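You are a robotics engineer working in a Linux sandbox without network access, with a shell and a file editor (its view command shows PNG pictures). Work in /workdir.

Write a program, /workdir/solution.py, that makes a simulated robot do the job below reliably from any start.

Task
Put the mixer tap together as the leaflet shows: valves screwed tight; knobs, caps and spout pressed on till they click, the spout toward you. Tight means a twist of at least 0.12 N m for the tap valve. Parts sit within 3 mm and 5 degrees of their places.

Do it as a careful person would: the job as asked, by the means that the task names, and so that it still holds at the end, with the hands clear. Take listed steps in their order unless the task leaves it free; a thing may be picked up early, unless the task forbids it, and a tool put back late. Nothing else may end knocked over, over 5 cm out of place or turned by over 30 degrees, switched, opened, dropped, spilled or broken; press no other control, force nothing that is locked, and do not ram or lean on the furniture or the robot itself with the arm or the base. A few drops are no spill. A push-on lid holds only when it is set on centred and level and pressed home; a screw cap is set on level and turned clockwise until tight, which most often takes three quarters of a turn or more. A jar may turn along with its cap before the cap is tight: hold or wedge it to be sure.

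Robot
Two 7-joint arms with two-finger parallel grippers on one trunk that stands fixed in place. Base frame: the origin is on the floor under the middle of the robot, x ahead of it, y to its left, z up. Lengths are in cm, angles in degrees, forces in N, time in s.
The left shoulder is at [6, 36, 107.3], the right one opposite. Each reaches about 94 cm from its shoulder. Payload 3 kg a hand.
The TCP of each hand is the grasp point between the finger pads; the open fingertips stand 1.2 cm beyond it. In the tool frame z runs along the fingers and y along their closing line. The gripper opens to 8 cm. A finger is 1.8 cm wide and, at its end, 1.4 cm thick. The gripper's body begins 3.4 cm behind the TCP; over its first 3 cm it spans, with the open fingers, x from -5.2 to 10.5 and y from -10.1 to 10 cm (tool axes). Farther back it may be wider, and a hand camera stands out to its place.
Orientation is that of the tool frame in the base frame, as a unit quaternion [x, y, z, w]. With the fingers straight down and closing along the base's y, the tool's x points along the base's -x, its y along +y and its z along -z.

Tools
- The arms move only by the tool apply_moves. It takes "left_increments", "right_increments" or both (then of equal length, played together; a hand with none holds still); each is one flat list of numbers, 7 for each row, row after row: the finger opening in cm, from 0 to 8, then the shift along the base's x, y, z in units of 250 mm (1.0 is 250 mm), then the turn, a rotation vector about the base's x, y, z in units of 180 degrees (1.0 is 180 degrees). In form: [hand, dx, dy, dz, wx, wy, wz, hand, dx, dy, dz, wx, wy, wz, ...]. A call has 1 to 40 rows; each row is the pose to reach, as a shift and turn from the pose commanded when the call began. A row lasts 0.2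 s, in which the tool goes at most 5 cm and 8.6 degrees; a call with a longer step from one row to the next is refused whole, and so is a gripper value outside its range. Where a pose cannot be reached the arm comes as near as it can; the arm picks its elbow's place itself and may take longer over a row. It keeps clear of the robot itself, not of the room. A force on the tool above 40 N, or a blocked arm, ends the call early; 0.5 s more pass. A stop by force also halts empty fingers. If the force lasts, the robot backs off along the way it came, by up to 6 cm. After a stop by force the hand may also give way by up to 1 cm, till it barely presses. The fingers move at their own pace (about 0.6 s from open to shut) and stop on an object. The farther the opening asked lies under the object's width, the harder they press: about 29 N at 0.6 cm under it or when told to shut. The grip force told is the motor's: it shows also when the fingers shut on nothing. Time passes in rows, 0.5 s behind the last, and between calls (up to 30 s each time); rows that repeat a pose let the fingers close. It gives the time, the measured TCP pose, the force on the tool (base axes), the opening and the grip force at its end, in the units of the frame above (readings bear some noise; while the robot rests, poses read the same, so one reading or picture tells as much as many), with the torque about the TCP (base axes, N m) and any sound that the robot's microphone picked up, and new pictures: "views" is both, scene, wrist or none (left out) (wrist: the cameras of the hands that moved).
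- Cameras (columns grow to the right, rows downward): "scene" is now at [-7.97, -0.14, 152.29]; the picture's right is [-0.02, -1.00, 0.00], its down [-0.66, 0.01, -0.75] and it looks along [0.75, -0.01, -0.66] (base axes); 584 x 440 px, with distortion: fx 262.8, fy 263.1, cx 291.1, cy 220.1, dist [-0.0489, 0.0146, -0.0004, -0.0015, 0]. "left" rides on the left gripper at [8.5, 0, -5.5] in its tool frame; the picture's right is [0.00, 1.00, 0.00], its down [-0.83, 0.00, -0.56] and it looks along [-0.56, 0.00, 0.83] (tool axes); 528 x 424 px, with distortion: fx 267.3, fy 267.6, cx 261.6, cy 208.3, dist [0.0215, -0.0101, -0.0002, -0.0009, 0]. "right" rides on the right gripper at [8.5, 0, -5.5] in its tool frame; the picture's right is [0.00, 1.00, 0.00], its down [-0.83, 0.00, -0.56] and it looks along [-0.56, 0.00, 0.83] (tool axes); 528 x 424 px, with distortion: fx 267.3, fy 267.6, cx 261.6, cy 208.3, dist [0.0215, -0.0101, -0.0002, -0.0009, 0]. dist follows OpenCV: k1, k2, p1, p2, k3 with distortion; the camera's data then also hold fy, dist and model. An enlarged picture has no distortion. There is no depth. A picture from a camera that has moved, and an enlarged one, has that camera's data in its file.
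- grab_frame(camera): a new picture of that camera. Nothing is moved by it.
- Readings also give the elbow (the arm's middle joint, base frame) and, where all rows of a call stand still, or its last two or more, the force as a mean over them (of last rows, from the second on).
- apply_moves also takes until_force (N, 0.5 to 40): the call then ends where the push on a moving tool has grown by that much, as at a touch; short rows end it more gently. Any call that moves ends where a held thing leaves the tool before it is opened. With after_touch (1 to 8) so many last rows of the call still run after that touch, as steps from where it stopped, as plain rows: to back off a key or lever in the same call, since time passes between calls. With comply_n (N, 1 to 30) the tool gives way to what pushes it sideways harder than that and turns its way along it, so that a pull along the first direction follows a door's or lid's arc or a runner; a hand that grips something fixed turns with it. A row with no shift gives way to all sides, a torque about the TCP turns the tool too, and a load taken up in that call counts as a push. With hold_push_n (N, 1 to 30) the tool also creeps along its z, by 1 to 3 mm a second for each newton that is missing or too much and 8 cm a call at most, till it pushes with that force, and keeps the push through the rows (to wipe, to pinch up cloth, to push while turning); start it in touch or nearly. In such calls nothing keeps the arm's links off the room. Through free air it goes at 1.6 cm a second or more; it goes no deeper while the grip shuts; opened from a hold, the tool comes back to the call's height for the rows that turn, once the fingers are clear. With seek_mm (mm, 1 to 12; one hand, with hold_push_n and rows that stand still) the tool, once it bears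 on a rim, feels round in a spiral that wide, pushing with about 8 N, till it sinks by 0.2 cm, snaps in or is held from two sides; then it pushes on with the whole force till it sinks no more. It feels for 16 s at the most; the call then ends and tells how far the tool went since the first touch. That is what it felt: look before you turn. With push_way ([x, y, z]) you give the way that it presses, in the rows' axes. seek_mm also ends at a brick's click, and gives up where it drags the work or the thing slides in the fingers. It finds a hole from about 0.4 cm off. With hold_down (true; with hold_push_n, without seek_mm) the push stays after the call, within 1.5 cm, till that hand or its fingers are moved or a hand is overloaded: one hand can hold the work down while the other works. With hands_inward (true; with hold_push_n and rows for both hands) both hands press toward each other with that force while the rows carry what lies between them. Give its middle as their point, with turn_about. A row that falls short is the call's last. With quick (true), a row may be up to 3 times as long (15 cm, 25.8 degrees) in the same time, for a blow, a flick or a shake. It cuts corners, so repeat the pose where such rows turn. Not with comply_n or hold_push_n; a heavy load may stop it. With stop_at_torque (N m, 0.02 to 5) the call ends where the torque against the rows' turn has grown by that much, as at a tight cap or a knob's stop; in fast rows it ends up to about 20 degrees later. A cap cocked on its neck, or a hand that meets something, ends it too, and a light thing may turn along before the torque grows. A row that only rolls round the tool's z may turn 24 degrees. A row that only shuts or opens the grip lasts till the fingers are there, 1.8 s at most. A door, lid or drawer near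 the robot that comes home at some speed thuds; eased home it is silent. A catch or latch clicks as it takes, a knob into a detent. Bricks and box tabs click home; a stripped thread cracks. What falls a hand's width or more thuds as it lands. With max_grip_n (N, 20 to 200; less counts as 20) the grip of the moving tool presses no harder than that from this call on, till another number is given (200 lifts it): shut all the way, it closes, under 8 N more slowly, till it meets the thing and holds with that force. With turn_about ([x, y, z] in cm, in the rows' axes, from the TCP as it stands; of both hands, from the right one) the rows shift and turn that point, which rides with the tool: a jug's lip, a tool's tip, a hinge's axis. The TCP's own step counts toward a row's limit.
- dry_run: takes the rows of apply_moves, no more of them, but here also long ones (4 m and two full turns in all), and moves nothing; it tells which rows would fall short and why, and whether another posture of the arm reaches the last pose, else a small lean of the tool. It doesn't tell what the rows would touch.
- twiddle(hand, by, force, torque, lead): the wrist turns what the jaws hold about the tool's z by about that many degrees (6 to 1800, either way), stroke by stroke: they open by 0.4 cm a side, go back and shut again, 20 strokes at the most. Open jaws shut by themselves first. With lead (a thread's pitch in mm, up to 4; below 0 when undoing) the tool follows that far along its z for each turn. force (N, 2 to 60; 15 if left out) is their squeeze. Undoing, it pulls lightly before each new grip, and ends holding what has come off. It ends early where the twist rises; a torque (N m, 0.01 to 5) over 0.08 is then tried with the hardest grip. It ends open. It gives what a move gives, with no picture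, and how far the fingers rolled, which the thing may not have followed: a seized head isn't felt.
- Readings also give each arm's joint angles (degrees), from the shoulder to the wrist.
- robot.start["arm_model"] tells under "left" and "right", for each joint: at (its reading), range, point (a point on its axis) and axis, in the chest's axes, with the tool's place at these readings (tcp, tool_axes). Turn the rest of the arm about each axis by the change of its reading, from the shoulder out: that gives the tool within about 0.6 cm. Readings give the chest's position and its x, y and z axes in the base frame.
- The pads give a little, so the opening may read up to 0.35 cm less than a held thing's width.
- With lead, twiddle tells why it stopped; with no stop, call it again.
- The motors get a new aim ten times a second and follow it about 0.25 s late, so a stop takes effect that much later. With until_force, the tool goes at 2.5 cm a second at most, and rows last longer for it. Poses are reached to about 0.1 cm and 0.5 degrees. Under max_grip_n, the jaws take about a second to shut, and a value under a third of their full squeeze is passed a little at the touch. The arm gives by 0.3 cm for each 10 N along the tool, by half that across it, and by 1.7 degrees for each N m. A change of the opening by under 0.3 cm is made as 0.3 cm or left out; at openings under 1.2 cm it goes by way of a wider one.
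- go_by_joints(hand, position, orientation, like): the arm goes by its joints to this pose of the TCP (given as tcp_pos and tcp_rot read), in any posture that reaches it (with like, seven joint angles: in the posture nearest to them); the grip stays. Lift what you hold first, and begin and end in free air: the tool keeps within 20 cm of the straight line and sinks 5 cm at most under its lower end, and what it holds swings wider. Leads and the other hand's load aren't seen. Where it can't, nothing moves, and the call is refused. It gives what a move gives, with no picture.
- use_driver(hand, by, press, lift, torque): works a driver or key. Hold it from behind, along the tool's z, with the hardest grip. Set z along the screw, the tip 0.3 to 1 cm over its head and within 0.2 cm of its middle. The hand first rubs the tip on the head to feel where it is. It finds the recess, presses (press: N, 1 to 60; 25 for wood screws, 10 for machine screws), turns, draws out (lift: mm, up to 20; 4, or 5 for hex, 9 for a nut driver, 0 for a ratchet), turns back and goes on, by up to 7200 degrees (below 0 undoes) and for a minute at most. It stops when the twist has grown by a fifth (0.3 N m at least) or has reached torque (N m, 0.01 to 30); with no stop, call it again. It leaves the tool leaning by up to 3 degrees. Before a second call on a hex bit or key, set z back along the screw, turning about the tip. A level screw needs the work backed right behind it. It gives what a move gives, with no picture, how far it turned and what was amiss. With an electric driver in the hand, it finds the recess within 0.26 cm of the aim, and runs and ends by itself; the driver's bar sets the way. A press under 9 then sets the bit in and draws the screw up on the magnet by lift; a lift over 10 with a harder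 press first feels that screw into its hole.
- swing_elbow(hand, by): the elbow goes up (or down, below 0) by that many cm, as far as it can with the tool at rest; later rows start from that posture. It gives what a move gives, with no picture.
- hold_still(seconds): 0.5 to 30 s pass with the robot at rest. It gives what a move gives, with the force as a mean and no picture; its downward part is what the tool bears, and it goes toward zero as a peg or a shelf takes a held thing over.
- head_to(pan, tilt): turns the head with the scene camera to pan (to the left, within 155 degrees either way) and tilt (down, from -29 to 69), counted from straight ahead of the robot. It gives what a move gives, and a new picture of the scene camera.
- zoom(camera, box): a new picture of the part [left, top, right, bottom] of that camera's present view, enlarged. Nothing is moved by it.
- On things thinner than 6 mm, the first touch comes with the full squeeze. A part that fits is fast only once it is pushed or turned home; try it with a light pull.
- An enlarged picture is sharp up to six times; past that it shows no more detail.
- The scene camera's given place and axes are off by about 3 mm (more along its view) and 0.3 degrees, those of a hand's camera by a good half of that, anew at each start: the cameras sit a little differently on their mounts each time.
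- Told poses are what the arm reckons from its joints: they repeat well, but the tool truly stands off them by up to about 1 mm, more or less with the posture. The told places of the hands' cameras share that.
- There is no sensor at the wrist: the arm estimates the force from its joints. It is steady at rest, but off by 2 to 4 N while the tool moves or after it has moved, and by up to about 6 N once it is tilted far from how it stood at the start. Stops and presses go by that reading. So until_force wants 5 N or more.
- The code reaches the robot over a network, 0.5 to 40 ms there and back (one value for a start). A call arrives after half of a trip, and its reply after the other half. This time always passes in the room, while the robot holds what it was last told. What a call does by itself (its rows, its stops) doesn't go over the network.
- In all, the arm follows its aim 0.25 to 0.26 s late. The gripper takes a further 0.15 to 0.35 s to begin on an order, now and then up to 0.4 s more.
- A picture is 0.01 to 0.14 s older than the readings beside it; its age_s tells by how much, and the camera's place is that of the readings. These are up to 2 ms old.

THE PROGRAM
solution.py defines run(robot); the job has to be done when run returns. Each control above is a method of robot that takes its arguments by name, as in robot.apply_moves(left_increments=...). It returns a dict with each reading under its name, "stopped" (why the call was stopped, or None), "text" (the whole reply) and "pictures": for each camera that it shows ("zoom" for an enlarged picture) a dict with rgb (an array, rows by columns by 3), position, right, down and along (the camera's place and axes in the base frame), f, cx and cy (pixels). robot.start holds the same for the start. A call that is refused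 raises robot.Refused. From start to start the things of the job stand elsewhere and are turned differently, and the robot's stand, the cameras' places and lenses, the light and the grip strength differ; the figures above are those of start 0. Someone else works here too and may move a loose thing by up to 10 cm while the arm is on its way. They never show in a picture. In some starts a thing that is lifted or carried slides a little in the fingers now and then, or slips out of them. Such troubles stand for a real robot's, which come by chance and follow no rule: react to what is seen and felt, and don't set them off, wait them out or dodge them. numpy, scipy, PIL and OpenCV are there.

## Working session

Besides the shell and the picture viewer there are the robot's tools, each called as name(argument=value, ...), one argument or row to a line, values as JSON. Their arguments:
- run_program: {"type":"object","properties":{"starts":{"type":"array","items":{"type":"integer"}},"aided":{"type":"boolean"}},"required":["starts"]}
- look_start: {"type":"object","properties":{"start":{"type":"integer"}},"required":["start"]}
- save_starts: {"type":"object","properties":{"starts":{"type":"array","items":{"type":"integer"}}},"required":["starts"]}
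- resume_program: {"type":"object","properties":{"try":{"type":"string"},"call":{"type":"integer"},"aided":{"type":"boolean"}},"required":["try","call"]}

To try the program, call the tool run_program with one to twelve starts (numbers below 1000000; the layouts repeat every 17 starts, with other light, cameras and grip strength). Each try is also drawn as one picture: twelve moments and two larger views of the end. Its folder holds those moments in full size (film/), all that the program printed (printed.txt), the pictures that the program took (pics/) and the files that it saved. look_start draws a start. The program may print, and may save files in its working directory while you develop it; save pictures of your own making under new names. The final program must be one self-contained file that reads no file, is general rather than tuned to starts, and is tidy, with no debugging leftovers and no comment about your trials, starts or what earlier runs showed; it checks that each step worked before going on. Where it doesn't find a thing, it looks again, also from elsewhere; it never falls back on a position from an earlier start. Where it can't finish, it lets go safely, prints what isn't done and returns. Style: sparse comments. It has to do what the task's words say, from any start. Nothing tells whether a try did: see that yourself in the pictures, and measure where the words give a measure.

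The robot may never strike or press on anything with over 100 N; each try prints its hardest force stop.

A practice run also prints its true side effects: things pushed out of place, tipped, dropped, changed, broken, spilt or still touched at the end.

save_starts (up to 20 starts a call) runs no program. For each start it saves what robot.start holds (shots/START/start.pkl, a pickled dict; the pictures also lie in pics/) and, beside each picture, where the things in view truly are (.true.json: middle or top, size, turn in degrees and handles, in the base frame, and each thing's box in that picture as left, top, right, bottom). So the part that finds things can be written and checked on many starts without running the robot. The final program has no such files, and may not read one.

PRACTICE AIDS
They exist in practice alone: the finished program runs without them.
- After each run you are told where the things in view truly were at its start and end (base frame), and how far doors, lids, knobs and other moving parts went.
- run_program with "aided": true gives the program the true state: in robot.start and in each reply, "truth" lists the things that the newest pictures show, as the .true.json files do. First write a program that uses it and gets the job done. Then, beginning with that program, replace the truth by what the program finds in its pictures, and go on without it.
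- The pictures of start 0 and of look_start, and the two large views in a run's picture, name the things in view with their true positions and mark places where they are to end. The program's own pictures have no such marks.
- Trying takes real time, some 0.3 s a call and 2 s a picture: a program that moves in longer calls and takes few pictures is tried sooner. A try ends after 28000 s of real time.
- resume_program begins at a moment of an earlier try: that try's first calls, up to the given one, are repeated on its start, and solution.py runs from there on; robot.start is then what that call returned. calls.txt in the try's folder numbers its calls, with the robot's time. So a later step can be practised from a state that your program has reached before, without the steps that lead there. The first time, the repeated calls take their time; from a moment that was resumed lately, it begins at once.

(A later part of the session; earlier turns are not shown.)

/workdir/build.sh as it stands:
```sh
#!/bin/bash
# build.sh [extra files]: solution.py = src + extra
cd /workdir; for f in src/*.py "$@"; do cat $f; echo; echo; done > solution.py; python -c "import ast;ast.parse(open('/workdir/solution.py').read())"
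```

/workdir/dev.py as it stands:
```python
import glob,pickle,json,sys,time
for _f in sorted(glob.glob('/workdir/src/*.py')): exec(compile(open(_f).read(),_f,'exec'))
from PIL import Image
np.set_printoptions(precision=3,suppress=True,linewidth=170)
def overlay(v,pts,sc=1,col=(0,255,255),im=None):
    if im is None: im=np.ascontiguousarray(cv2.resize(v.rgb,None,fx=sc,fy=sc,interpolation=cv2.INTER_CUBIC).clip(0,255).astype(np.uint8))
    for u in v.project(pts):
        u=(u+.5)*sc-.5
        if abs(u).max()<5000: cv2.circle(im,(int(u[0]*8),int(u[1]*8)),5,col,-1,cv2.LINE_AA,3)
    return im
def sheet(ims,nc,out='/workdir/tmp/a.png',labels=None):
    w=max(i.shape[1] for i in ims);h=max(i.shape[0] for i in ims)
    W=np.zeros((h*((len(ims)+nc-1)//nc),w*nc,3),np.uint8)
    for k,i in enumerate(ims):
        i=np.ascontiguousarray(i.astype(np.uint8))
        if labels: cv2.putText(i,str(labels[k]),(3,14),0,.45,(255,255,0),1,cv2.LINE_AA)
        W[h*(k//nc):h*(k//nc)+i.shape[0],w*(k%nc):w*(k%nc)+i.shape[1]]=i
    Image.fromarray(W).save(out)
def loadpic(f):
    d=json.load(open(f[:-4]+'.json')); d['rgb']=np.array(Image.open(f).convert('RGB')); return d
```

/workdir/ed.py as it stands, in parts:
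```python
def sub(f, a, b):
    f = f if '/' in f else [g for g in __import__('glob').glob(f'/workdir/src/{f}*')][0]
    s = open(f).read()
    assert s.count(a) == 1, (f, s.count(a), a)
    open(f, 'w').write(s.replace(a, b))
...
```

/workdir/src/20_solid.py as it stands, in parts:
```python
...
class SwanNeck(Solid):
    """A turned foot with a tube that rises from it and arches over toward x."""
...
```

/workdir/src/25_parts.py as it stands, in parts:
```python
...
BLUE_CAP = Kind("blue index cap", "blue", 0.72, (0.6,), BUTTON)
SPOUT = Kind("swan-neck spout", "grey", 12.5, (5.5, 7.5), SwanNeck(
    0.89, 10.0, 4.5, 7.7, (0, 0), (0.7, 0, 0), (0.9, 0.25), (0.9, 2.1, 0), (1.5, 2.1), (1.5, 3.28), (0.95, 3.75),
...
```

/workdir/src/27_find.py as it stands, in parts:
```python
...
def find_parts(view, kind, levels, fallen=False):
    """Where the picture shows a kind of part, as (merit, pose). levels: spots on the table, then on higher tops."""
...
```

```bash
cd /workdir && cat src/75_scout.py src/80_job.py
```

```text
# ---------------------------------------------------------------- looking round

class Overview:
    """The scene camera's view, enlarged piece by piece as it is needed."""

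    def __init__(self, robot, pan, tilt):
        self.robot, self.aim, self.tiles = robot, (pan, tilt), {}
        self.plain = View(robot.head_to(pan=pan, tilt=tilt)["pictures"]["scene"])

    def of(self, px):
        cell = self.plain.size / 6
        first, last = np.clip(np.array([px.min(0), px.max(0)]) // cell, 0, 5).astype(int)
        keys = list(itertools.product(range(first[0], last[0] + 1), range(first[1], last[1] + 1)))
        for key in keys:
            if key not in self.tiles:
                box = np.clip([key * cell - 2, key * cell + cell + 2], 0, self.plain.size).ravel()
                self.tiles[key] = self.robot.zoom(camera="scene", box=box.tolist())["pictures"]["zoom"]
        return panorama([self.tiles[key] for key in keys])

    def around(self, tap):
        return self.of(self.plain.project(tap.apply(grid(20, 40, 0, step=10))))


class Scout:
    """Moves the hands out of each other's way and finds the things on the table."""

    def __init__(self, robot):
        readings = dict(robot.start)
        self.robot = robot
        self.hands = [Hand(robot, readings, name) for name in ("left", "right")]
        self.bench = self.aim = self.scene_shift = None
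        self.examined = []

    def other(self, hand):
        return self.hands[hand is self.hands[0]]

    def parking(self, hand):
        side = 1 if hand is self.hands[0] else -1
        return Pose([38, 58 * side, 111], turn(Z, 35 * side) @ DOWN)

    def parked(self, hand):
        return norm(hand.pose.p - self.parking(hand).p) < 2

    def go(self, hand, goal):
        relief, other = self.bench.relief() if self.bench else Relief(0), self.other(hand)
        relief.heights = np.maximum(relief.heights, relief.table + 4)
        if self.bench and not self.parked(other):
            relief.add(other.pose.apply(np.vstack([other.skin(), FINE_SKIN])))
        hand.travel(goal, relief)

    def park(self, *hands):
        for hand in sorted(hands, key=lambda h: h.load is not None):
            if not self.parked(hand):
                self.go(hand, self.parking(hand))

    def lookout(self, point, slant=0, hands=None, ways=range(0, 360, 30)):
        """Brings a hand's camera to so many degrees off straight above the point; gives that hand, if any can."""
        sight, relief, options = np.array([-np.sin(np.radians(25)), 0, np.cos(np.radians(25))]), self.bench.relief(), []
        for hand in hands or [h for h in self.hands if h.load is None]:
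            tries = list(itertools.product((23, 29, 37), ways, (0, 12, 24, 36)))
            rots = [turn(Z, way) @ turn(Y, 25 - off) @ DOWN for _, way, off in tries]
            tools = [Pose(point - rot @ (far * sight + CAMERA.p), rot) for rot, (far, _, _) in zip(rots, tries)]
            cost = 2 * hand.rate(tools, 8, relief, 0) + [far / 3 + abs(off - slant) / 6 for far, _, off in tries]
            options.append(Way(cost.min() + 2 * self.parked(hand), "look", hand, None, tools[cost.argmin()]))
        way = cheapest(options)
        if way.cost > 50:
            return None
        self.park(self.other(way.hand))
        way.hand.grip = 8.0
        self.go(way.hand, way.tool)
        return way.hand

    def find_bench(self):
        """Finds the tap with the scene camera and measures it with the hands' cameras."""
        for aim in ((0, 48), (35, 48), (-35, 48), (0, 30), (0, 64)):
            overview = Overview(self.robot, *aim)
            seen = find_tap(overview.of(overview.plain.size * np.array([[0.4], [0.6]])))
            if seen:
                break
        else:
            raise Trouble("the tap isn't in sight")
        self.aim, view = aim, overview.around(seen)
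        self.bench = Bench(seen)
        self.bench.clutter = clutter(view, seen, self.bench.points())
        middle, across = seen.apply(SIDE * Z), bearing(seen.r[:, 1])
        views = [hand.look(middle, 11) for hand in self.hands for ways in (0, 180)
                 if self.lookout(middle, 36, [hand], across + ways + np.array([-30, 0, 30]))]
        sight = unit(middle - view.pos)
        _, tap = search(views, TAP, [seen + d * sight for d in np.arange(-2.4, 2.5, 0.3)], grid(0.8, 0.8, 0, step=0.1), 0.1)
        support, tap = refine(views, TAP, tap, [3, 3, 3, 0, 0, 3], reaches=(4, 3, 2, 2))
        note("tap", support, seen.p, tap.p, bearing(tap.r[:, 0]), [refine(views[i:i + 2], TAP, tap, [3, 3, 3, 0, 0, 3], reaches=(3, 2))[1].p for i in (0, 2) if views[i:]], pics=drawn(views, TAP, tap))
        if len(views) < 2 or support < 0.25:
            raise Trouble("the tap can't be measured")
        seen = Pose(view.on_level(view.project(middle), tap.p[2] + SIDE) - SIDE * Z, tap.r)
        self.scene_shift = tap.p - refine([view], TAP, seen, [3, 3, 0, 0, 0, 3], reaches=(4, 3, 2))[1].p
        view.pos = view.pos + self.scene_shift
        rough, self.bench = self.bench.clutter, Bench(tap)
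        self.bench.clutter = rough
        self.take_stock(view)
        self.hunt(self.hidden(view))
        self.bench.clutter = clutter(view, tap, self.bench.points())
        note("survey", [t.kind.name for t in self.bench.missing()], pics=[(View(dict(rgb=cv2.resize(view.rgb, None, fx=.5, fy=.5), position=view.pos, right=view.axes[0], down=view.axes[1], along=view.axes[2], f=view.f / 2, cx=view.c[0] / 2, cy=view.c[1] / 2)),)])

    def take_stock(self, view, fallen=False):
        """Gives the missing things the places at which the view shows them."""
        bench, tries = self.bench, 0
        for merit, kind, pose in bench.sightings(view, fallen):
            least, middle = 0.22 if kind.colour == "brass" or kind is SPOUT else 0.33, pose.apply(kind.middle)
            if fallen:
                known = any(k is kind and norm(p - middle) < 1.5 for k, p in self.examined)
                if known or merit < 0.18 or tries > 2 or not bench.claimant(kind, pose):
                    continue
                self.examined.append((kind, middle))
                note("maybe", kind.name, merit, middle, pose.axis)
                tries, least, (merit, pose) = tries + 1, 0.28, self.examine(kind, pose)
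            thing = bench.claimant(kind, pose)
            if thing and merit > least:
                thing.pose, thing.sighted = resting(kind, pose), False
                note("found", kind.name, merit, pose.p, pose.axis)
        bench.align_rack()

    def examine(self, kind, pose):
        """The support and pose of a part near the given pose, from views all round it."""
        middle, views = pose.apply(kind.middle), []
        for way in (0, 120, 240):
            hand = self.lookout(middle, 30, ways=way + np.array([-40, 0, 40]))
            if hand:
                views.append(hand.look(middle, kind.size + 2.5))
                views[-1].screens += self.bench.screens(middle)
        support, pose = locate(views, kind, pose, self.bench.levels()) if views else (0.0, pose)
        note("fallen", kind.name, support, pose.apply(kind.middle), angle(pose.axis, Z), views and tru(self.hands[0], kind, pose), pics=drawn(views, kind.shape, pose))
        return support, pose

    def hidden(self, view):
        """Weights for a hunt: high where the view can't show the table."""
        places = self.bench.places + Z
        view.screens = [(self.bench.tap, TAP)] + [(t.pose, t.kind.shape) for t in self.bench.standing()]
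        weights = np.where(view.blocked(places), 1.0, 0.01)
        racked = [t for t in self.bench.things if t.loose and (t.kind.shape is O_RING or t.kind is SPOUT)]
        known = [t.pose.p for t in racked if t.pose]
        if 0 < len(known) < len(racked):
            weights += 3.0 * (np.linalg.norm(places - np.mean(known, 0), axis=1) < 9)
        return weights

    def hunt(self, weights, fallen=False, looks=12):
        """Looks down on the likeliest places until nothing is missing."""
        bench = self.bench
        near = np.exp(-(np.linalg.norm(bench.places[:, None] - bench.places[::3], axis=2) / 9) ** 2)
        for _ in range(looks):
            if not bench.missing() or weights.max() < 1e-3:
                return
            centre = bench.places[::3][np.argmax(weights @ near)]
            weights[np.linalg.norm(bench.places - centre, axis=1) < 7] *= 0.02
            hand = self.lookout(centre)
            if hand:
                view = hand.look(centre, 13)
                note("hunt", centre, [t.kind.name for t in bench.missing()], pics=[(view,)])
                self.take_stock(view, fallen)
                weights[view.inside(view.project(bench.places), 40) & ~view.blocked(bench.places + Z)] = 0

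    def look_near(self, clue):
        self.examined.clear()
        self.hunt(self.nearness(clue), True, 2)

    def nearness(self, clue):
        return np.exp(-(np.linalg.norm((self.bench.places - clue)[:, :2], axis=1) / 8) ** 2)

    def look_everywhere(self, clue):
        self.park(*self.hands)
        view = Overview(self.robot, *self.aim).around(self.bench.tap)
        view.pos = view.pos + self.scene_shift
        self.take_stock(view, True)
        self.hunt(self.hidden(view) + self.nearness(clue), True)
# ---------------------------------------------------------------- handling parts

def held_shape(kind):
    return Squashed(kind.shape, 0.48) if kind.soft else kind.shape


class Handler(Scout):
    """Picks parts up, sets them down and passes them from hand to hand."""

    def __init__(self, robot):
        super().__init__(robot)
        self.clue = None
        self.failed_meetings = []

    def holder(self):
        return next((hand for hand in self.hands if hand.load), None)

    def lose(self, thing, why):
        """Marks a thing as missing, to be looked for near where it was."""
        for hand in self.hands:
            if hand.load is thing:
                hand.load, thing.pose = None, hand.pose @ thing.held
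                hand.jaws(hand.opening + 1.2)
        self.clue = thing.middle
        thing.pose = thing.held = thing.step = None
        raise Trouble(f"the {thing.kind.name} {why}")

    def check_load(self, hand):
        if hand.load and (hand.dropped or hand.opening < hand.least_opening):
            self.lose(hand.load, "slipped out of the hand")

    def go(self, hand, goal):
        try:
            super().go(hand, goal)
        finally:
            self.check_load(hand)

    def sight(self, hand, thing):
        """Measures where a loose thing lies, from just above it."""
        kind, bench = thing.kind, self.bench
        view = hand.look(thing.middle, kind.size + 1.2)
        view.screens += bench.screens(thing.middle, thing)
        support, pose = settle([view], kind.shape, thing.pose, 1.1)
        if kind is SPOUT:
            support, pose = refine([view], kind.shape, pose, [0.3, 0.3, 0.05, 3, 3, 5])
        note("sight", kind.name, support, pose.p, pose.p - thing.pose.p, pose.axis, tru(hand, kind, pose), pics=drawn([view], kind.shape, pose))
        if support < (0.27 if upright(pose) else 0.2):
            for other in [t for t in bench.things if t is not thing and bench.on_rack(t) and bench.on_rack(thing)]:
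                other.pose = None
            self.lose(thing, "is no longer where it was")
        if bench.on_rack(thing):
            bench.shift_rack((pose.p - thing.pose.p) * [1, 1, 0])
        thing.pose, thing.sighted = resting(kind, pose), True

    def sight_neighbours(self, hand, thing):
        bench = self.bench
        near = [t for t in bench.standing(thing) if t.loose and not t.sighted and not bench.on_rack(t)
                and norm(t.middle - thing.middle) < 11]
        view = hand.look(thing.middle, 13) if near else None
        for other in near:
            view.screens = [(hand.pose, Gripper(hand.opening))] + bench.screens(other.middle, other)
            if shown_share(view, other.kind.shape, other.pose) > 0.8:
                support, pose = settle([view], other.kind.shape, other.pose, 0.7, (4, 3, 2))
                note("neighbour", other.kind.name, support, pose.p - other.pose.p, tru(hand, other.kind, pose), pics=drawn([view], other.kind.shape, pose))
                if support > 0.35:
                    other.pose, other.sighted = resting(other.kind, pose), True

    def room_for(self, hand, thing, tool):
        pos, rot = tool.p[None], tool.r[None]
        if hand.arm.overreach(pos, rot)[0] > 0.3:
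            return -1.0
        return self.bench.relief(thing).room(pos, rot, FINE_SKIN + hand.grip / 2 * FINE_SPREAD)[0]

    def pick(self, thing, way):
        """Picks the thing up, unless a close look calls for a new plan."""
        hand, kind, grip, planned, known = way.hand, thing.kind, way.grip, thing.pose, thing.sighted
        self.park(self.other(hand))
        hand.grip = min(grip.wide, 8.0)
        expected = self.room_for(hand, thing, way.tool)
        self.go(hand, way.tool + HOVER * Z)
        self.sight(hand, thing)
        if expected < 1.5:
            self.sight_neighbours(hand, thing)
        tool = thing.pose @ planned.inverse() @ way.tool
        room = self.room_for(hand, thing, tool)
        if room < min(0.1 if known else 0.5, expected):
            note("replan", room, expected)
            return
        if kind.shape is O_RING and not self.bench.on_rack(thing):
            tool += -0.1 * Z
        hand.line(tool + 4 * Z, hold=0)
        hand.descend(tool, 12)
        note("down", hand.pose.p - tool.p, room, hand.reading("wrist_force"))
        if not hand.at(tool, 0.3):
            raise Trouble(f"the hand didn't get down to the {kind.name}")
        hand.shut(grip.width)
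        note("grip", hand.opening, grip.width, hand.reading("grip_force"))
        least, most = (0.9, 3.1) if kind.soft else (1.6, 5) if grip.rough else (grip.width - 0.55, grip.width + 0.5)
        if not max(least, 0.25) < hand.opening < most:
            hand.jaws(grip.wide)
            raise Trouble(f"the jaws didn't close on the {kind.name}")
        held = hand.pose.inverse() @ thing.pose
        thing.rough = grip.rough
        hand.take_on(thing, held if grip.rough else centred(kind, held))
        if kind is SPOUT and upright(thing.pose):
            self.draw_spout(hand, thing.pose)
        else:
            hand.line(hand.pose + 3 * Z, step=1.5)
        self.check_load(hand)

    def draw_spout(self, hand, pose):
        """The spout leans in its socket and jams unless it is set straight first."""
        straight = from_rotvec(0.85 * rotvec(swing(pose.axis, Z)))
        hand.line(about(hand.pose, pose.apply(1.05 * Z), straight))
        hand.line(hand.pose + 2.6 * Z, step=0.3)
        hand.line(hand.pose + 2 * Z, step=1)

    def study(self, hand):
        """Measures how the part sits in the hand, and gives its pose."""
        self.check_load(hand)
        thing = hand.load
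        kind, shape, pose = thing.kind, held_shape(thing.kind), hand.pose @ thing.held
        if kind is SPOUT and abs(thing.held.r[1, 1]) > 0.95:
            view = hand.look(pose.apply(3.5 * Z), 5)
        else:
            view = hand.look(pose.apply(kind.middle), kind.size + 0.8)
        axes, reaches = hand.pose.r, (12, 8, 6, 4, 3, 2)
        poses = [about(pose, pose.p, turn(pose.axis, a)) for a in (range(0, 60, 10) if kind is VALVE else (0,))]
        _, near = search([view], shape, poses, grid(0.6 if kind.soft else 0.15, 0, 0, step=0.03) @ axes.T, 0.03)
        support, near = refine([view], shape, near, [0.1, 0.05, 0.02, 1, 1, 3], axes, reaches)
        pad = hand.pose.apply(PAD)
        poses = [about(near, pad, turn(axes[:, 1], a)) for a in range(-24, 25, 4)]
        _, far = search([view], shape, poses, grid(0.8, 0, 0.8, step=0.05) @ axes.T, 0.04)
        better, far = refine([view], shape, far, [0.3, 0.05, 0.3, 1, 5, 3], axes, reaches)
        i = hand.pose.inverse()
        note("held", kind.name, hand.opening, thing.held.p, support, (i @ near).p, (i @ near).axis, better, (i @ far).p, (i @ far).axis, tru(hand, kind, near), "x", axes[:, 0], pics=drawn([view], shape, near) + drawn([view], shape, far))
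        slid = better > max(0.3, (1.1 if norm(far.p - near.p) > 0.25 else 1.4) * support)
        if slid and not kind.soft:
            note("slid", far.p - pose.p)
            pose = far
        elif support > 0.15 and (not kind.soft or norm(near.p - pose.p) > 0.3):
            pose = near
        thing.held = hand.pose.inverse() @ pose
        return pose

    def let_go(self, hand):
        thing = hand.load
        for opening in (2.2, 2.8, 3.7) if thing.kind.soft else (hand.opening + 0.4, hand.opening + 1.2):
            hand.jaws(opening)
        thing.pose, thing.held, thing.sighted, hand.load = hand.pose @ thing.held, None, False, None

    def set_down(self, way):
        hand, thing = way.hand, way.hand.load
        planned = way.tool @ thing.held
        self.go(hand, way.tool + 3 * Z)
        pose = hand.pose @ thing.held if thing.rough else self.study(hand)
        tool = about(hand.pose, pose.p, swing(pose.axis, planned.axis)) + (planned.p - pose.p)
        hand.descend(tool + 0.08 * Z, 8, 0.7)
        self.check_load(hand)
        self.let_go(hand)
        thing.pose = planned + (self.bench.table - planned.apply(thing.kind.skin)[:, 2].min()) * Z * upright(planned)
        hand.line(hand.pose + 4 * Z)

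    def hand_over(self, planner, way):
        taker, giver = way.hand, self.other(way.hand)
        thing, kind = giver.load, giver.load.kind
        meeting = next((m for m in planner.meetings(giver, way)
                        if all(norm(m.p - f.p) > 9 or norm(m.r - f.r) > 0.6 for f in self.failed_meetings)), None)
        if meeting is None:
            self.failed_meetings.clear()
            raise Trouble("the hands can't meet")
        note("meet", meeting.p, meeting.axis, meeting.r[:, 0])
        self.failed_meetings.append(meeting)
        self.go(giver, meeting)
        self.study(giver)
        pose = giver.pose @ centred(kind, thing.held)
        taker.grip = min(way.grip.wide, 8.0)
        tool = pose @ way.grip.pose
        self.go(taker, tool + -12 * tool.axis)
        try:
            pose = self.take(taker, giver, way.grip, pose)
        except Trouble:
            taker.jaws(way.grip.wide)
            taker.line(tool + -12 * tool.axis)
            raise
        self.failed_meetings.pop()
        taker.take_on(thing, centred(kind, taker.pose.inverse() @ pose))
        giver.load, thing.pose = None, Pose(thing.pose.p)
        giver.jaws(giver.opening + 1.6)
        giver.line(giver.pose + -9 * giver.pose.axis)
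        self.park(giver)

    def take(self, taker, giver, grip, pose):
        """Closes one hand on the part that the other offers; gives the part's pose."""
        kind, tool = giver.load.kind, pose @ grip.pose
        taker.line(tool + -4 * tool.axis)
        self.check_load(giver)
        view = taker.look(pose.apply(kind.middle), kind.size + 1.1)
        view.screens.append((giver.pose, Gripper(giver.opening)))
        offered = giver.pose @ giver.load.held
        _, seen = search([view], kind.shape, [offered], grid(0.4, 0.4, 0.4, step=0.05), 0.04)
        support, seen = refine([view], kind.shape, seen, [0.15, 0.15, 0.15, 1, 1, 1])
        note("offer", support, seen.p - offered.p, seen.axis - offered.axis, pics=drawn([view], kind.shape, seen))
        if support > 0.2:
            pose = seen @ offered.inverse() @ pose
        tool = pose @ grip.pose
        taker.line(tool + -2.5 * tool.axis, hold=0)
        taker.line(tool, step=1.5, until_force=10)
        if not taker.at(tool, 0.3):
            raise Trouble("the hands didn't meet")
        taker.shut(grip.width)
        note("took", taker.opening, taker.reading("wrist_force"), giver.reading("wrist_force"))
        if abs(taker.opening - grip.width + 0.1) > 0.35:
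            raise Trouble(f"the other hand didn't get hold of the {kind.name}")
        return pose
```

```bash
cd /workdir && cat src/85_fitter.py src/90_job.py; cat t16.py t18.py t19.py an.py ed.py
```

```text
# ---------------------------------------------------------------- work at the tap

class Fitter(Handler):
    """Puts parts on their posts, makes them fast and checks them."""

    def mark(self, hand, step, screens):
        """The middle of the step's post at its shoulder, as this hand's camera finds it."""
        post = self.bench.post(step.post)
        tall = [t for t in self.bench.stack(step.post) if t.kind in (VALVE, SHROUD, KNOB)]
        shape, pose = (tall[-1].kind.shape, tall[-1].pose) if tall else (POSTS[step.post], post)
        view = hand.look(pose.apply(shape.top * Z), 2.8)
        view.screens += screens + [(t.pose, t.kind.shape) for t in self.bench.stack(step.post) if t.pose is not pose]
        _, found = search([view], shape, [pose], grid(0.3, 0.3, 0, step=0.03), 0.03)
        support, found = refine([view], shape, found, [1, 1, 0.03, 0, 0, 0])
        note("mark", support, found.p - pose.p, pics=drawn([view], shape, found))
        return np.array([*(found if support > 0.25 else pose).p[:2], post.p[2]])

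    def lower(self, hand, step, tool, facing):
        """Brings the held part down on its post, and gives the post's middle."""
        thing = hand.load
        planned = tool @ thing.held
        self.go(hand, tool + (self.bench.post(step.post).p[2] + step.clear + 2.2 - planned.p[2]) * Z)
        for aside in (0, 0, 0.12, -0.12):
            pose = self.study(hand)
            if angle(pose.axis, Z) > 12:
                raise Trouble(f"the {thing.kind.name} has turned in the hand")
            foot = self.mark(hand, step, [(pose, held_shape(thing.kind))])
            rot = facing @ thing.held.r.T if thing.kind is SPOUT else swing(pose.axis, Z) @ hand.pose.r
            level = Pose(foot - rot @ thing.held.p + aside * unit(np.cross(rot[:, 1], Z)), rot)
            depth = self.bench.release_height(step, Grip(thing.kind, thing.held.inverse()))
            hand.line(level + (step.clear + 0.6) * Z, step=2)
            for _ in range(2):
                reply = hand.descend(level + depth * Z, 8, 0.4)
                self.check_load(hand)
                note("in", brief(reply), hand.pose.p - level.p, depth, hand.reading("wrist_force"), tru(hand, thing.kind, hand.pose @ thing.held))
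                if hand.pose.p[2] - level.p[2] < step.high + 0.4 * thing.kind.soft:
                    return foot
                if hand.reading("wrist_force")[2] > 5:
                    break
            hand.line(level + (step.clear + 2.2) * Z, step=2)
        raise Trouble(f"the {thing.kind.name} doesn't go on")

    def fit(self, step, way):
        hand, thing, kind = way.hand, way.hand.load, step.kind
        hand.clicked = False
        foot = self.lower(hand, step, way.tool, self.bench.goal(step, 0).r)
        if kind in (KNOB, SPOUT) and not hand.press() and not self.holds_fast(hand):
            hand.line(hand.pose + 3 * Z, step=1)
            raise Trouble(f"the {kind.name} didn't click")
        self.let_go(hand)
        self.secure(hand, thing, step, foot)

    def secure(self, hand, thing, step, foot):
        """Makes a part on its post fast, and checks that it sits right."""
        kind, thing.step = thing.kind, step
        for _ in range(3):
            fast = True
            if kind is VALVE:
                fast = self.screw(hand, foot)
            elif kind in CAPS:
                fast = hand.clicked or self.push_home(hand, foot + (step.home + kind.shape.top) * Z)
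            hand.line(hand.pose + 7 * Z, step=2.5)
            if not (self.inspect(hand, thing, step, foot) or self.inspect_from_above(hand, thing, step, foot)):
                self.lose(thing, "isn't on its post")
            note("seated", True, self.seated(thing, step, foot), fast)
            if fast and self.seated(thing, step, foot):
                return
            if kind.shape is O_RING:
                hand = self.nudge(thing, step, foot)
            elif kind not in CAPS:
                break
        if kind is VALVE and fast:
            self.unscrew(hand, thing, foot)
        if not (kind in (KNOB, SPOUT, *CAPS) and fast):
            thing.step = None
            raise Trouble(f"the {kind.name} doesn't sit right")

    def look_on_post(self, thing, step):
        """A part that slipped over its post may have landed on it."""
        foot = self.bench.post(step.post).p
        hand = self.lookout(foot + step.home * Z, 24)
        if not (hand and self.inspect(hand, thing, step, foot)):
            thing.pose = None
        elif thing.kind not in (VALVE, KNOB, SPOUT, *CAPS):
            self.secure(hand, thing, step, foot)

    def holds_fast(self, hand):
        """Tries the held part with a light pull."""
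        start = hand.pose
        hand.line(start + 0.9 * Z, step=0.2, until_force=8)
        fast = hand.reading("wrist_force")[2] < -5 and hand.pose.p[2] < start.p[2] + 0.8
        note("pull", fast, hand.pose.p - start.p, hand.reading("wrist_force"))
        return fast

    def inspect(self, hand, thing, step, foot):
        """Measures a part on its post; tells whether it shows there."""
        kind = thing.kind
        pose = Pose(foot + step.home * Z, self.bench.goal(step, 0).r)
        view = hand.look(pose.apply(kind.middle), max(kind.size + 0.6, 3.6))
        view.screens += [(t.pose, t.kind.shape) for t in self.bench.stack(step.post) if t is not thing and t.kind is KNOB]
        if step.home < 1 and kind is not SHROUD:
            view.screens.append((Pose(foot), POSTS[step.post]))
        if kind is INSERT:
            _, high = search([view], kind.shape, [pose + 4 * Z], grid(0.1, 0.1, 1.0, step=0.05), 0.03)
            stuck = view.painted("green", high.apply(circle(0.6) + kind.shape.top * Z)) > 0.9 and high.p[2] > foot[2] - 0.6
            thing.pose = high if stuck else pose
            note("green", view.painted("green", foot + LIP * Z + circle(0.5)), stuck, tru(hand, kind, thing.pose), pics=[(view,)])
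            return stuck or view.painted("green", foot + LIP * Z + circle(0.5)) > 0.2
        span = 0.45 if kind.shape is O_RING else 0.09
        poses = [pose @ Pose(0 * Z, turn(Z, a)) for a in (range(0, 60, 10) if kind is VALVE else (0,))]
        shifts = grid(span, span, 0.09, step=0.045) if kind.shape is O_RING else grid(span, span, 0.6, step=0.045) + 0.3 * Z
        _, pose = search([view], kind.shape, poses, shifts, 0.03)
        slack = [0.3, 0.3, 0.1, 4, 4, 0] if kind.shape is O_RING else [0.05, 0.05, 0.5, 4, 4, 10]
        support, thing.pose = refine([view], kind.shape, pose, slack)
        tint = view.painted(kind.colour, thing.pose.apply(kind.patch(thing.pose)))
        note("after", kind.name, support, tint, thing.pose.p - foot, thing.pose.axis, tru(hand, kind, thing.pose), pics=drawn([view], kind.shape, thing.pose))
        return support > 0.22 and (kind.colour in ("grey", "white", "brass") or tint > 0.3)

    def inspect_from_above(self, hand, thing, step, foot):
        return self.lookout(foot + step.home * Z, 24, [hand]) and self.inspect(hand, thing, step, foot)

    def seated(self, thing, step, foot):
        miss = thing.pose.p - foot - step.home * Z
        return miss[2] < 0.2 and norm(miss[:2]) < 0.22 and angle(thing.pose.axis, Z) < 4

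    def nudge(self, thing, step, foot):
        """Centres a ring that rides on the post's lip; gives the hand that did it."""
        offset = thing.pose.p - foot - 1.5 * thing.pose.axis
        way = Planner(self.bench, self.hands, step, thing).astride(foot + 0.08 * Z, offset)
        note("nudge", offset, way.cost)
        if way.cost > HOPELESS:
            raise Trouble(f"the {thing.kind.name} can't be centred")
        hand = way.hand
        self.park(self.other(hand))
        hand.grip = way.grip.wide
        self.go(hand, way.tool + 5 * Z)
        hand.descend(way.tool, 8, 1)
        for opening in (3.5, 3.0, way.grip.wide):
            hand.jaws(opening)
        return hand

    def push_home(self, hand, top):
        """Presses on the top of a part with the shut fingertips; tells whether it clicked."""
        rot = hand.pose.r
        tips = TIPS @ rot.T
        edge = tips.mean(0) if np.ptp(tips[:, 2]) < 0.1 else 0.3 * tips.mean(0) + 0.7 * tips[tips[:, 2].argmin()]
        touch = Pose(top - [*edge[:2], tips[:, 2].min()], rot)
        hand.line(Pose([*hand.pose.p[:2], touch.p[2] + 1.2], rot), step=1.5)
        hand.jaws(0)
        hand.line(touch + 1.2 * Z)
        hand.descend(touch + -0.2 * Z, 8, 0.4)
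        hand.press()
        hand.grip = 4.0
        return hand.clicked

    def twiddle(self, hand, foot, by, **options):
        """Takes the valve by its hexagon, with the wrist in the middle of its range, and turns it."""
        hand.jaws(3.5)
        hand.line(Pose([*foot[:2], max(hand.pose.p[2], foot[2] + 3.4)], swing(hand.pose.axis, -Z) @ hand.pose.r))
        wanted = (hand.arm.low[6] + hand.arm.high[6]) / 2 + 30 * np.sign(by)
        roll = (wanted - hand.joints[6]) * (hand.arm.forward(hand.joints[None])[3][0, 6] @ hand.pose.axis)
        hand.play([hand.pose @ Pose(0 * Z, turn(Z, a)) for a in np.linspace(0, roll, 2 + int(abs(roll) / 15))])
        hand.descend(Pose(foot + 2.65 * Z, hand.pose.r), 8, 1)
        q0 = hand.joints
        reply = hand.call("twiddle", hand=hand.name, by=by, lead=1.5 * float(np.sign(by)), **options)
        hand.grip = min(hand.opening, 8.0)
        note("twiddle", brief(reply), hand.pose.p - foot, hand.opening, q0.round(), hand.joints.round())
        return reply["text"]

    def screw(self, hand, foot):
        """Tells whether the valve came tight."""
        return any("rose to the torque" in self.twiddle(hand, foot, 1400, force=15, torque=0.2) for _ in range(2))

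    def unscrew(self, hand, thing, foot):
        self.twiddle(hand, foot, -1300, force=25)
        hand.jaws(3.5)
        hand.line(hand.pose + 7 * Z, step=2.5)
        self.inspect(hand, thing, thing.step, foot)
# ---------------------------------------------------------------- the job

class Job(Fitter):
    def held_grip(self, thing):
        if not thing.rough:
            thing.held = centred(thing.kind, thing.held)
        return Grip(thing.kind, thing.held.inverse(), rough=thing.rough)

    def advance(self, step):
        """Makes the next move toward a step; tells when the step is done."""
        bench, hand = self.bench, self.holder()
        if hand is None:
            if bench.missing():
                self.look_again(step)
                return self.done(step)
            things = [t for t in bench.things if t.kind is step.kind and t.loose]
            way, thing = min(((Planner(bench, self.hands, step, t).begin(), t) for t in things), key=lambda w: w[0].cost)
            note("plan", step.kind.name, way.cost, way.hand and (way.hand.name, way.grip.tilt, way.grip.rough), hand_time(self))
            if way.cost < 60 or not self.make_room(thing):
                if way.hand is None:
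                    raise Trouble(f"the {step.kind.name} can't be got at")
                self.pick(thing, way)
            return False
        self.check_load(hand)
        self.park(self.other(hand))
        planner = Planner(bench, self.hands, step, hand.load)
        way = planner.onward(hand, self.held_grip(hand.load))
        note("onward", way.action, way.cost)
        if way.cost > 2 * HOPELESS:
            raise Trouble(f"there is no way on with the {step.kind.name}")
        if way.action == "hand over":
            self.hand_over(planner, way)
        elif way.action == "fit":
            self.fit(step, way)
        elif step.kind is SPOUT:
            self.lower(hand, step._replace(low=-1.5), way.tool, (way.tool @ hand.load.held).r)
            self.let_go(hand)
            hand.line(hand.pose + 4 * Z)
        else:
            self.set_down(way)
        return self.done(step)

    def look_again(self, step=None):
        """Searches near where a thing was last, on the step's post, and then everywhere."""
        bench = self.bench
        self.look_near(self.clue)
        for thing in bench.missing()[:1]:
            if step and thing.kind is step.kind and norm((self.clue - bench.post(step.post).p)[:2]) < 7:
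                self.look_on_post(thing, step)
        if bench.missing():
            self.look_everywhere(self.clue)
        if bench.missing():
            raise Trouble(f"the {bench.missing()[0].kind.name} can't be found")

    def done(self, step):
        return any(t.step is step for t in self.bench.things)

    def planner(self, thing):
        return Planner(self.bench, self.hands, [s for s in STEPS if s.kind is thing.kind][-1], thing)

    def clear_the_way(self):
        """Moves the parts that the growing tap would shut in."""
        bench = self.bench
        for thing in sorted(bench.things, key=lambda t: -t.kind.shape.top):
            if thing.pose is None or np.abs(bench.tap.local(thing.middle))[:2].max() > 25 or bench.on_rack(thing):
                continue
            planner = self.planner(thing)
            now = cheapest(planner.takes([thing.pose])[0]).cost
            for step in STEPS[:STEPS.index(planner.step)]:
                planner.here.add(bench.goal(step, step.home).apply(step.kind.skin))
            later = cheapest(planner.takes([thing.pose])[0]).cost
            if later > 14 and (later > now + 3 or later > HOPELESS) and STEPS.index(planner.step) > 7:
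                note("later", thing.kind.name, now, later)
                self.persist(lambda: self.move_aside(thing))

    def make_room(self, thing):
        """Moves a neighbour of a thing that is hard to get at; tells whether there was one to move."""
        bench = self.bench
        near = [t for t in bench.standing(thing) if t.loose and not bench.on_rack(t) and norm(t.middle - thing.middle) < 9]
        for other in sorted(near, key=lambda t: norm(t.middle - thing.middle)):
            planner = self.planner(other)
            if planner.begin([planner.relayed]).cost < 45:
                self.persist(lambda: self.move_aside(other))
                return True
        return False

    def move_aside(self, thing):
        """Makes the next move toward having the thing on a free spot; tells when there is no more to do."""
        hand = self.holder()
        if hand is None and self.bench.missing():
            self.look_again()
            return True
        planner = self.planner(thing)
        if hand is None:
            way = planner.begin([planner.relayed])
            note("aside", thing.kind.name, way.cost)
            return way.hand is None or self.pick(thing, way)
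        way = planner.relayed(hand, self.held_grip(thing))
        if way.cost > 2 * HOPELESS:
            raise Trouble(f"there is no place for the {thing.kind.name}")
        self.set_down(way)
        return True

    def recover(self):
        """Lifts the hands clear after a mishap."""
        for hand in self.hands:
            try:
                self.check_load(hand)
            except Trouble as trouble:
                print(f"Trying again: {trouble}.")
            if hand.pose.p[2] < self.bench.table + 18 and not self.other(hand).load:
                hand.line(hand.pose + 5 * Z, step=2)

    def persist(self, move):
        """Repeats a move until it tells that it is done."""
        mishaps = 0
        for _ in range(30):
            try:
                if move():
                    return
            except (Trouble, self.robot.Refused) as trouble:
                mishaps += 1
                note("TROUBLE", trouble)
                if mishaps > 5:
                    raise
                print(f"Trying again: {trouble}.")
                self.recover()
        raise Trouble("a step takes too many moves")

    def assemble(self):
        for hand in self.hands:
            hand.calibrate()
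            hand.grip = 8.0
        self.park(*self.hands)
        self.find_bench()
        self.clue = self.bench.tap.p
        self.clear_the_way()
        for step in STEPS:
            self.persist(lambda: self.advance(step))

    def withdraw(self):
        """Sets down what a hand still holds, and takes the hands away."""
        hand = self.holder()
        if hand:
            self.recover()
        if hand and hand.load:
            spot = self.bench.free_spots(hand.load, 1)[0]
            lowest = hand.pose.apply(hand.skin())[:, 2].min()
            tool = Pose([*spot[:2], hand.pose.p[2] - lowest + self.bench.table], hand.pose.r)
            self.go(hand, tool + HOVER * Z)
            hand.descend(tool + 0.1 * Z, 8, 0.7)
            self.let_go(hand)
            hand.line(hand.pose + HOVER * Z)
        self.park(*self.hands)


def run(robot):
    job = Job(robot)
    for stage in (job.assemble, job.withdraw):
        try:
            stage()
        except (Trouble, robot.Refused) as trouble:
            print(f"Stopped: {trouble}.")
    left = [step.kind.name for step in STEPS if not (job.bench and job.done(step))]
    print("Not fitted: " + ", ".join(left) + "." if left else "The tap is assembled.")
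from t12 import *
import os
def setup(n):
    d=pickle.load(open(f'sv/{n}.pkl','rb')); T=true_things(d['truth']); v=panorama(d['scene'])
    f=f'tmp/tap{n}.pkl'
    if os.path.exists(f): p,r,sh=pickle.load(open(f,'rb')); tap=Pose(p,r)
    else:
        tap=find_tap(v); tap=Pose(v.on_level(v.project(tap.p+6*Z),80)-6*Z,tap.r); _,seen=refine([v],TAP,tap,[3,3,0,0,0,3],reaches=(4,3,2))
        H=[View(d[h][0]) for h in ('left','right')]
        _,tap=search(H,TAP,[seen],grid(1.5,1.5,0,step=.1),.1); s,tap=refine(H,TAP,tap,[3,3,0,0,0,3],reaches=(3,2)); sh=tap.p-seen.p
        pickle.dump((tap.p,tap.r,sh),open(f,'wb'))
    v.pos=v.pos+sh; v.screens=[(tap,TAP)]
    return d,T,v,tap
if __name__=='__main__':
  for n in [int(a) for a in sys.argv[1:]] or range(17):
    d,T,v,tap=setup(n); t0=time.time(); spots=tap.apply(grid(22,44,0,step=.39)); out=[]; FF={k:find_parts(v,k,spots) for k in dict.fromkeys(KIT)}; ALL=sum(FF.values(),[])
    for k in dict.fromkeys(KIT):
        F=FF[k]; tr=[P for kk,P in T if kk is k]; s=k.name.split()[-1][:4]+':'
        hit=set()
        for sc,P in F:
            e=[norm(P.p-Q.p) for Q in tr]; i=int(np.argmin(e))
            if e[i]<1: s+=f' {sc:.2f}'+(f'(e{e[i]:.1f})' if e[i]>.45 else '')+(f'(a{angle(P.r[:,0],tr[i].r[:,0]):.0f})' if k is SPOUT else ''); hit.add(i)
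            elif sc>.3 and not any(sc<s2 and norm((P.p-P2.p)[:2])<4 for s2,P2 in ALL):
                near=[kk.name.split()[-1][:3] for kk,Q in T if norm((Q.p-P.p)[:2])<3.5]; s+=f' F{sc:.2f}{near[0] if near else tap.local(P.p)[:2].round().astype(int)}'
        s+=' MISS'*(len(tr)-len(hit)); out.append(s)
    print(n,'|'.join(out),round(time.time()-t0),flush=True)
from t16 import *
import types
note=lambda *a,**k:None
def world(n):
    d,T,v,tap=setup(n); b=Bench(tap); T=list(T)
    for t in b.things:
        i=next(i for i,(k,P) in enumerate(T) if k is t.kind); t.pose=T.pop(i)[1]
    b.align_rack(); b.clutter=clutter(v,tap,b.points())
    st=pickle.load(open(f'shots/{n}/start.pkl','rb')); rb=types.SimpleNamespace(start=st); hs=[Hand(rb,dict(st),x) for x in ('left','right')]
    return b,hs
if __name__=='__main__':
  for n in [int(a) for a in sys.argv[1:]]:
    b,hs=world(n); out=[]; t0=time.time()
    for s in STEPS:
        c=[(Planner(b,hs,s,t),t) for t in b.things if t.kind is s.kind and t.loose]; c=[(p.begin(),p,t) for p,t in c]; w,p,t=min(c,key=lambda x:x[0].cost)
        txt=f'{s.kind.name.split()[-1][:4]}:{w.cost:.0f}'
        if w.hand:
            o=p.onward(w.hand,w.grip); txt+=f'{w.hand.name[0]}{w.grip.tilt:.0f}'+{'fit':'','hand over':'H','set down':'R',None:'?'}[o.action]
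            if o.action=='hand over':
                t.held=w.grip.pose.inverse(); w.hand.load=t; m=p.meetings(w.hand,o); w.hand.load=None; t.held=None; txt+=f'{len(m)}'
        out.append(txt); t.step=s; t.pose=b.goal(s,s.home)
    print(n,' '.join(out),round(time.time()-t0),flush=True)
from t18 import *
n=int(sys.argv[1]); b,hs=world(n)
spot=b.free_spots(None,3)[1]
for s in STEPS:
    t=next(t for t in b.things if t.kind is s.kind and t.loose)
    if s.post>=0 and s.kind.shape is not O_RING:
      for rest in s.kind.rests:
        if upright(rest) and s.kind is not VALVE: continue
        out=[]
        for a in (10,100,200,290) if abs(rest.axis[2])<.9 else (0,):
            t0=time.time(); t.pose=resting(s.kind,Pose(spot,turn(Z,a))@rest)
            p=Planner(b,hs,s,t); w=p.begin(); txt=f'{w.cost:.0f}'
            if w.hand:
                o=p.onward(w.hand,w.grip); txt+=f'{w.hand.name[0]}{w.grip.tilt:.0f}'+{'fit':'','hand over':'H','set down':'R',None:'?'}[o.action]
                if o.action=='hand over':
                    t.held=w.grip.pose.inverse(); w.hand.load=t; m=p.meetings(w.hand,o); w.hand.load=None; t.held=None; txt+=f'{len(m)} t{o.grip.tilt:.0f} gap{hand_gap(w.grip,o.grip):.2f}'
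            out.append(txt+f' {time.time()-t0:.0f}s')
        print(s.kind.name,round(angle(rest.axis,Z)),' | '.join(out),flush=True)
    t.step=s; t.pose=b.goal(s,s.home)
import sys,glob,re,numpy as np
# an.py RUN[_startN] : anomalies in notes
for run in sorted(f for a in sys.argv[1:] for f in glob.glob(f'/workdir/runs/{a}*')):
    try: L=open(run+'/notes.txt').read().split('\n')
    except: continue
    out=[]; last=''
    for l in L:
        w=l.split()
        if len(w)<2: continue
        k=w[1]; l=re.sub(r'\s+',' ',l).replace('[ ','[').replace(' ]',']')
        m=re.search(r'TRUE d\[(.*?)\]',l); d=np.array(m.group(1).split(),float) if m else np.zeros(3)
        f=re.findall(r' (-?\d\.\d+) ',l); bad=False
        if k in('TROUBLE','travel','replan','aside','hunt','fallen','slid','undo',"nudge","pull","later") or k=="event" and "snap" not in l and "rose to" not in l: bad=True
        if k=="plan": last=l; bad=float((re.search(r" (\d+\.\d+) ",l) or [0,99])[1])>25
        if k=='tap': bad=float(w[2])<.33
        if k in('sight','after'): bad=float(f[0])<.33 or abs(d).max()>.25
        if k=='in': bad=abs(d).max()>.25 or ('stopped' in l and not any(x in last for x in('knob','spout 1','neck','cap','tap valve')))
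        if k=='held': bad=abs(d).max()>.28
        if k in('mark','offer'): bad=float(w[2])<.3
        if k=='green': bad=float(w[2])<.8
        if k=='seated': bad=w[2]!='True' or w[3]!='True' or (w[4]!='True' and any(x in last for x in('knob','neck','cap')))
        if k=='twiddle': bad='stopped' in l and 'rose to' not in l
        if bad: out.append('  '+l[:230])
    print(run.split('/')[-1],last[-60:]); print('\n'.join(out))
def sub(f, a, b):
    f = f if '/' in f else [g for g in __import__('glob').glob(f'/workdir/src/{f}*')][0]
    s = open(f).read()
    assert s.count(a) == 1, (f, s.count(a), a)
    open(f, 'w').write(s.replace(a, b))
def between(f, a, b, new):
    f = f if '/' in f else [g for g in __import__('glob').glob(f'/workdir/src/{f}*')][0]
    s = open(f).read(); i = s.index(a); j = s.index(b, i + 1) if b else len(s)
    open(f, 'w').write(s[:i] + new + s[j:])
```

```bash
cd /workdir && python - <<'EOF'
from ed import *
sub('25','12.5, (5.5, 7.5), SwanNeck(','12.5, (5.5,), SwanNeck(')
s=open('t16.py').read().replace('find_parts(v,k,spots)','find_parts(v,k,[spots])'); open('t16.py','w').write(s)
EOF
./build.sh && head -12 t12.py && (timeout 450 python t16.py 0 2 4 6 9 11 > tmp/o1.txt 2>&1 & timeout 450 python t16.py 1 3 5 7 12 14 > tmp/o2.txt 2>&1; wait; cat tmp/o1.txt tmp/o2.txt)
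```

```text
from dev import *
def lying(base,axis):
    y=unit(np.cross(axis,Z)); return Pose(base,np.column_stack([np.cross(y,axis),y,axis]))
def true_things(truth):
    out=[]
    for t in truth:
        k=[k for k in KIT if k.name==t['name']]
        if not k: continue
        k=k[0]; c=np.array(t['centre'])
        if k is VALVE: a=turn(Z,t['yaw'])@turn(Y,107.6)@Z; P=lying(c-2.25*a,a)
        elif k is SPOUT: r=turn(Z,t['yaw']-90); P=Pose(c*[1,1,0]+75.2*Z-4.4*r[:,0],r)
        else: P=Pose([*c[:2],t['foot_top_z'][0]])
0 inse: 0.84|coll: 0.61|jump: 0.63 0.58|seal: 0.61 0.54|ring: 0.52|valv: 0.57 0.51|shro: 0.60 0.51|knob: 0.46 0.45|cap: 0.69|cap: 0.60|spou: 0.43(a172) 25
2 inse: 0.87|coll: 0.61|jump: 0.69(e0.5) 0.67|seal: 0.61(e0.5) 0.55(e0.5)|ring: 0.51(e0.6)|valv: 0.57 0.53|shro: 0.64 0.55|knob: 0.54 0.47|cap: 0.73|cap: 0.56|spou: 0.44(e0.5)(a2) 22
4 inse: 0.78|coll: 0.64|jump: 0.51 0.46|seal: 0.53 0.43|ring: 0.53|valv: 0.41 0.38|shro: 0.63 0.53|knob: 0.63 0.62|cap: 0.75|cap: 0.55|spou: 0.38(a174) 29
6 inse: 0.77(e0.6)|coll: 0.62|jump: 0.63 0.60|seal: 0.62 0.57|ring: 0.54(e0.5)|valv: 0.47(e0.6) 0.31|shro: 0.61(e0.5) 0.52|knob: 0.57 0.49|cap: 0.67(e0.5)|cap: 0.78|spou: 0.36(a3) 25
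9 inse: 0.84|coll: 0.64|jump: 0.64 0.62|seal: 0.58 0.53|ring: 0.55|valv: 0.56 0.45|shro: 0.62 0.60|knob: 0.50 0.39|cap: 0.79|cap: 0.73|spou: 0.31(a3) 23
11 inse: 0.82|coll: 0.59|jump: 0.67 0.63|seal: 0.57(e0.5) 0.50(e0.5)|ring: 0.53|valv: 0.55 0.43|shro: 0.42 MISS|knob: 0.53 0.51|cap: 0.81|cap: 0.32|spou: 0.42(a157) 26
1 inse: 0.80|coll: 0.57|jump: 0.60 0.60|seal: 0.55 0.53|ring: 0.59(e0.5)|valv: 0.48 0.31|shro: 0.65 0.57|knob: 0.59 0.49|cap: 0.65|cap: 0.82|spou: 0.57(a2) 23
3 inse: 0.83|coll: 0.58|jump: 0.69 0.66|seal: 0.65 0.55|ring: 0.59|valv: 0.65 0.49|shro: 0.63 0.62|knob: 0.55 0.53|cap: 0.72|cap: 0.80|spou: 0.45(a3) 21
5 inse: 0.80|coll: 0.66|jump: 0.57 0.55|seal: 0.60 0.49|ring: 0.56|valv: 0.54 0.27|shro: 0.67 0.62|knob: 0.53(e0.5) MISS|cap: 0.82|cap: 0.78|spou: 0.44(e0.5)(a178) 25
7 inse: 0.76|coll: 0.62|jump: 0.59 MISS|seal: 0.57 0.51|ring: 0.57|valv: 0.51 0.40|shro: 0.66 0.55|knob: 0.61 0.58|cap: 0.74|cap: 0.63|spou: 0.42(a3) 28
12 inse: 0.73|coll: 0.60|jump: 0.63 0.57|seal: 0.62 0.51|ring: 0.54|valv: 0.47 0.46|shro: 0.61 0.51|knob: 0.58 0.45|cap: 0.76|cap: 0.70|spou: 0.36(a3) 25
14 inse: 0.80|coll: 0.59|jump: 0.60 0.59|seal: 0.57 0.56|ring: 0.61|valv: 0.48 MISS|shro: 0.64 0.60|knob: 0.58 0.55|cap: 0.71|cap: 0.66|spou: 0.45(a2) 24
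```

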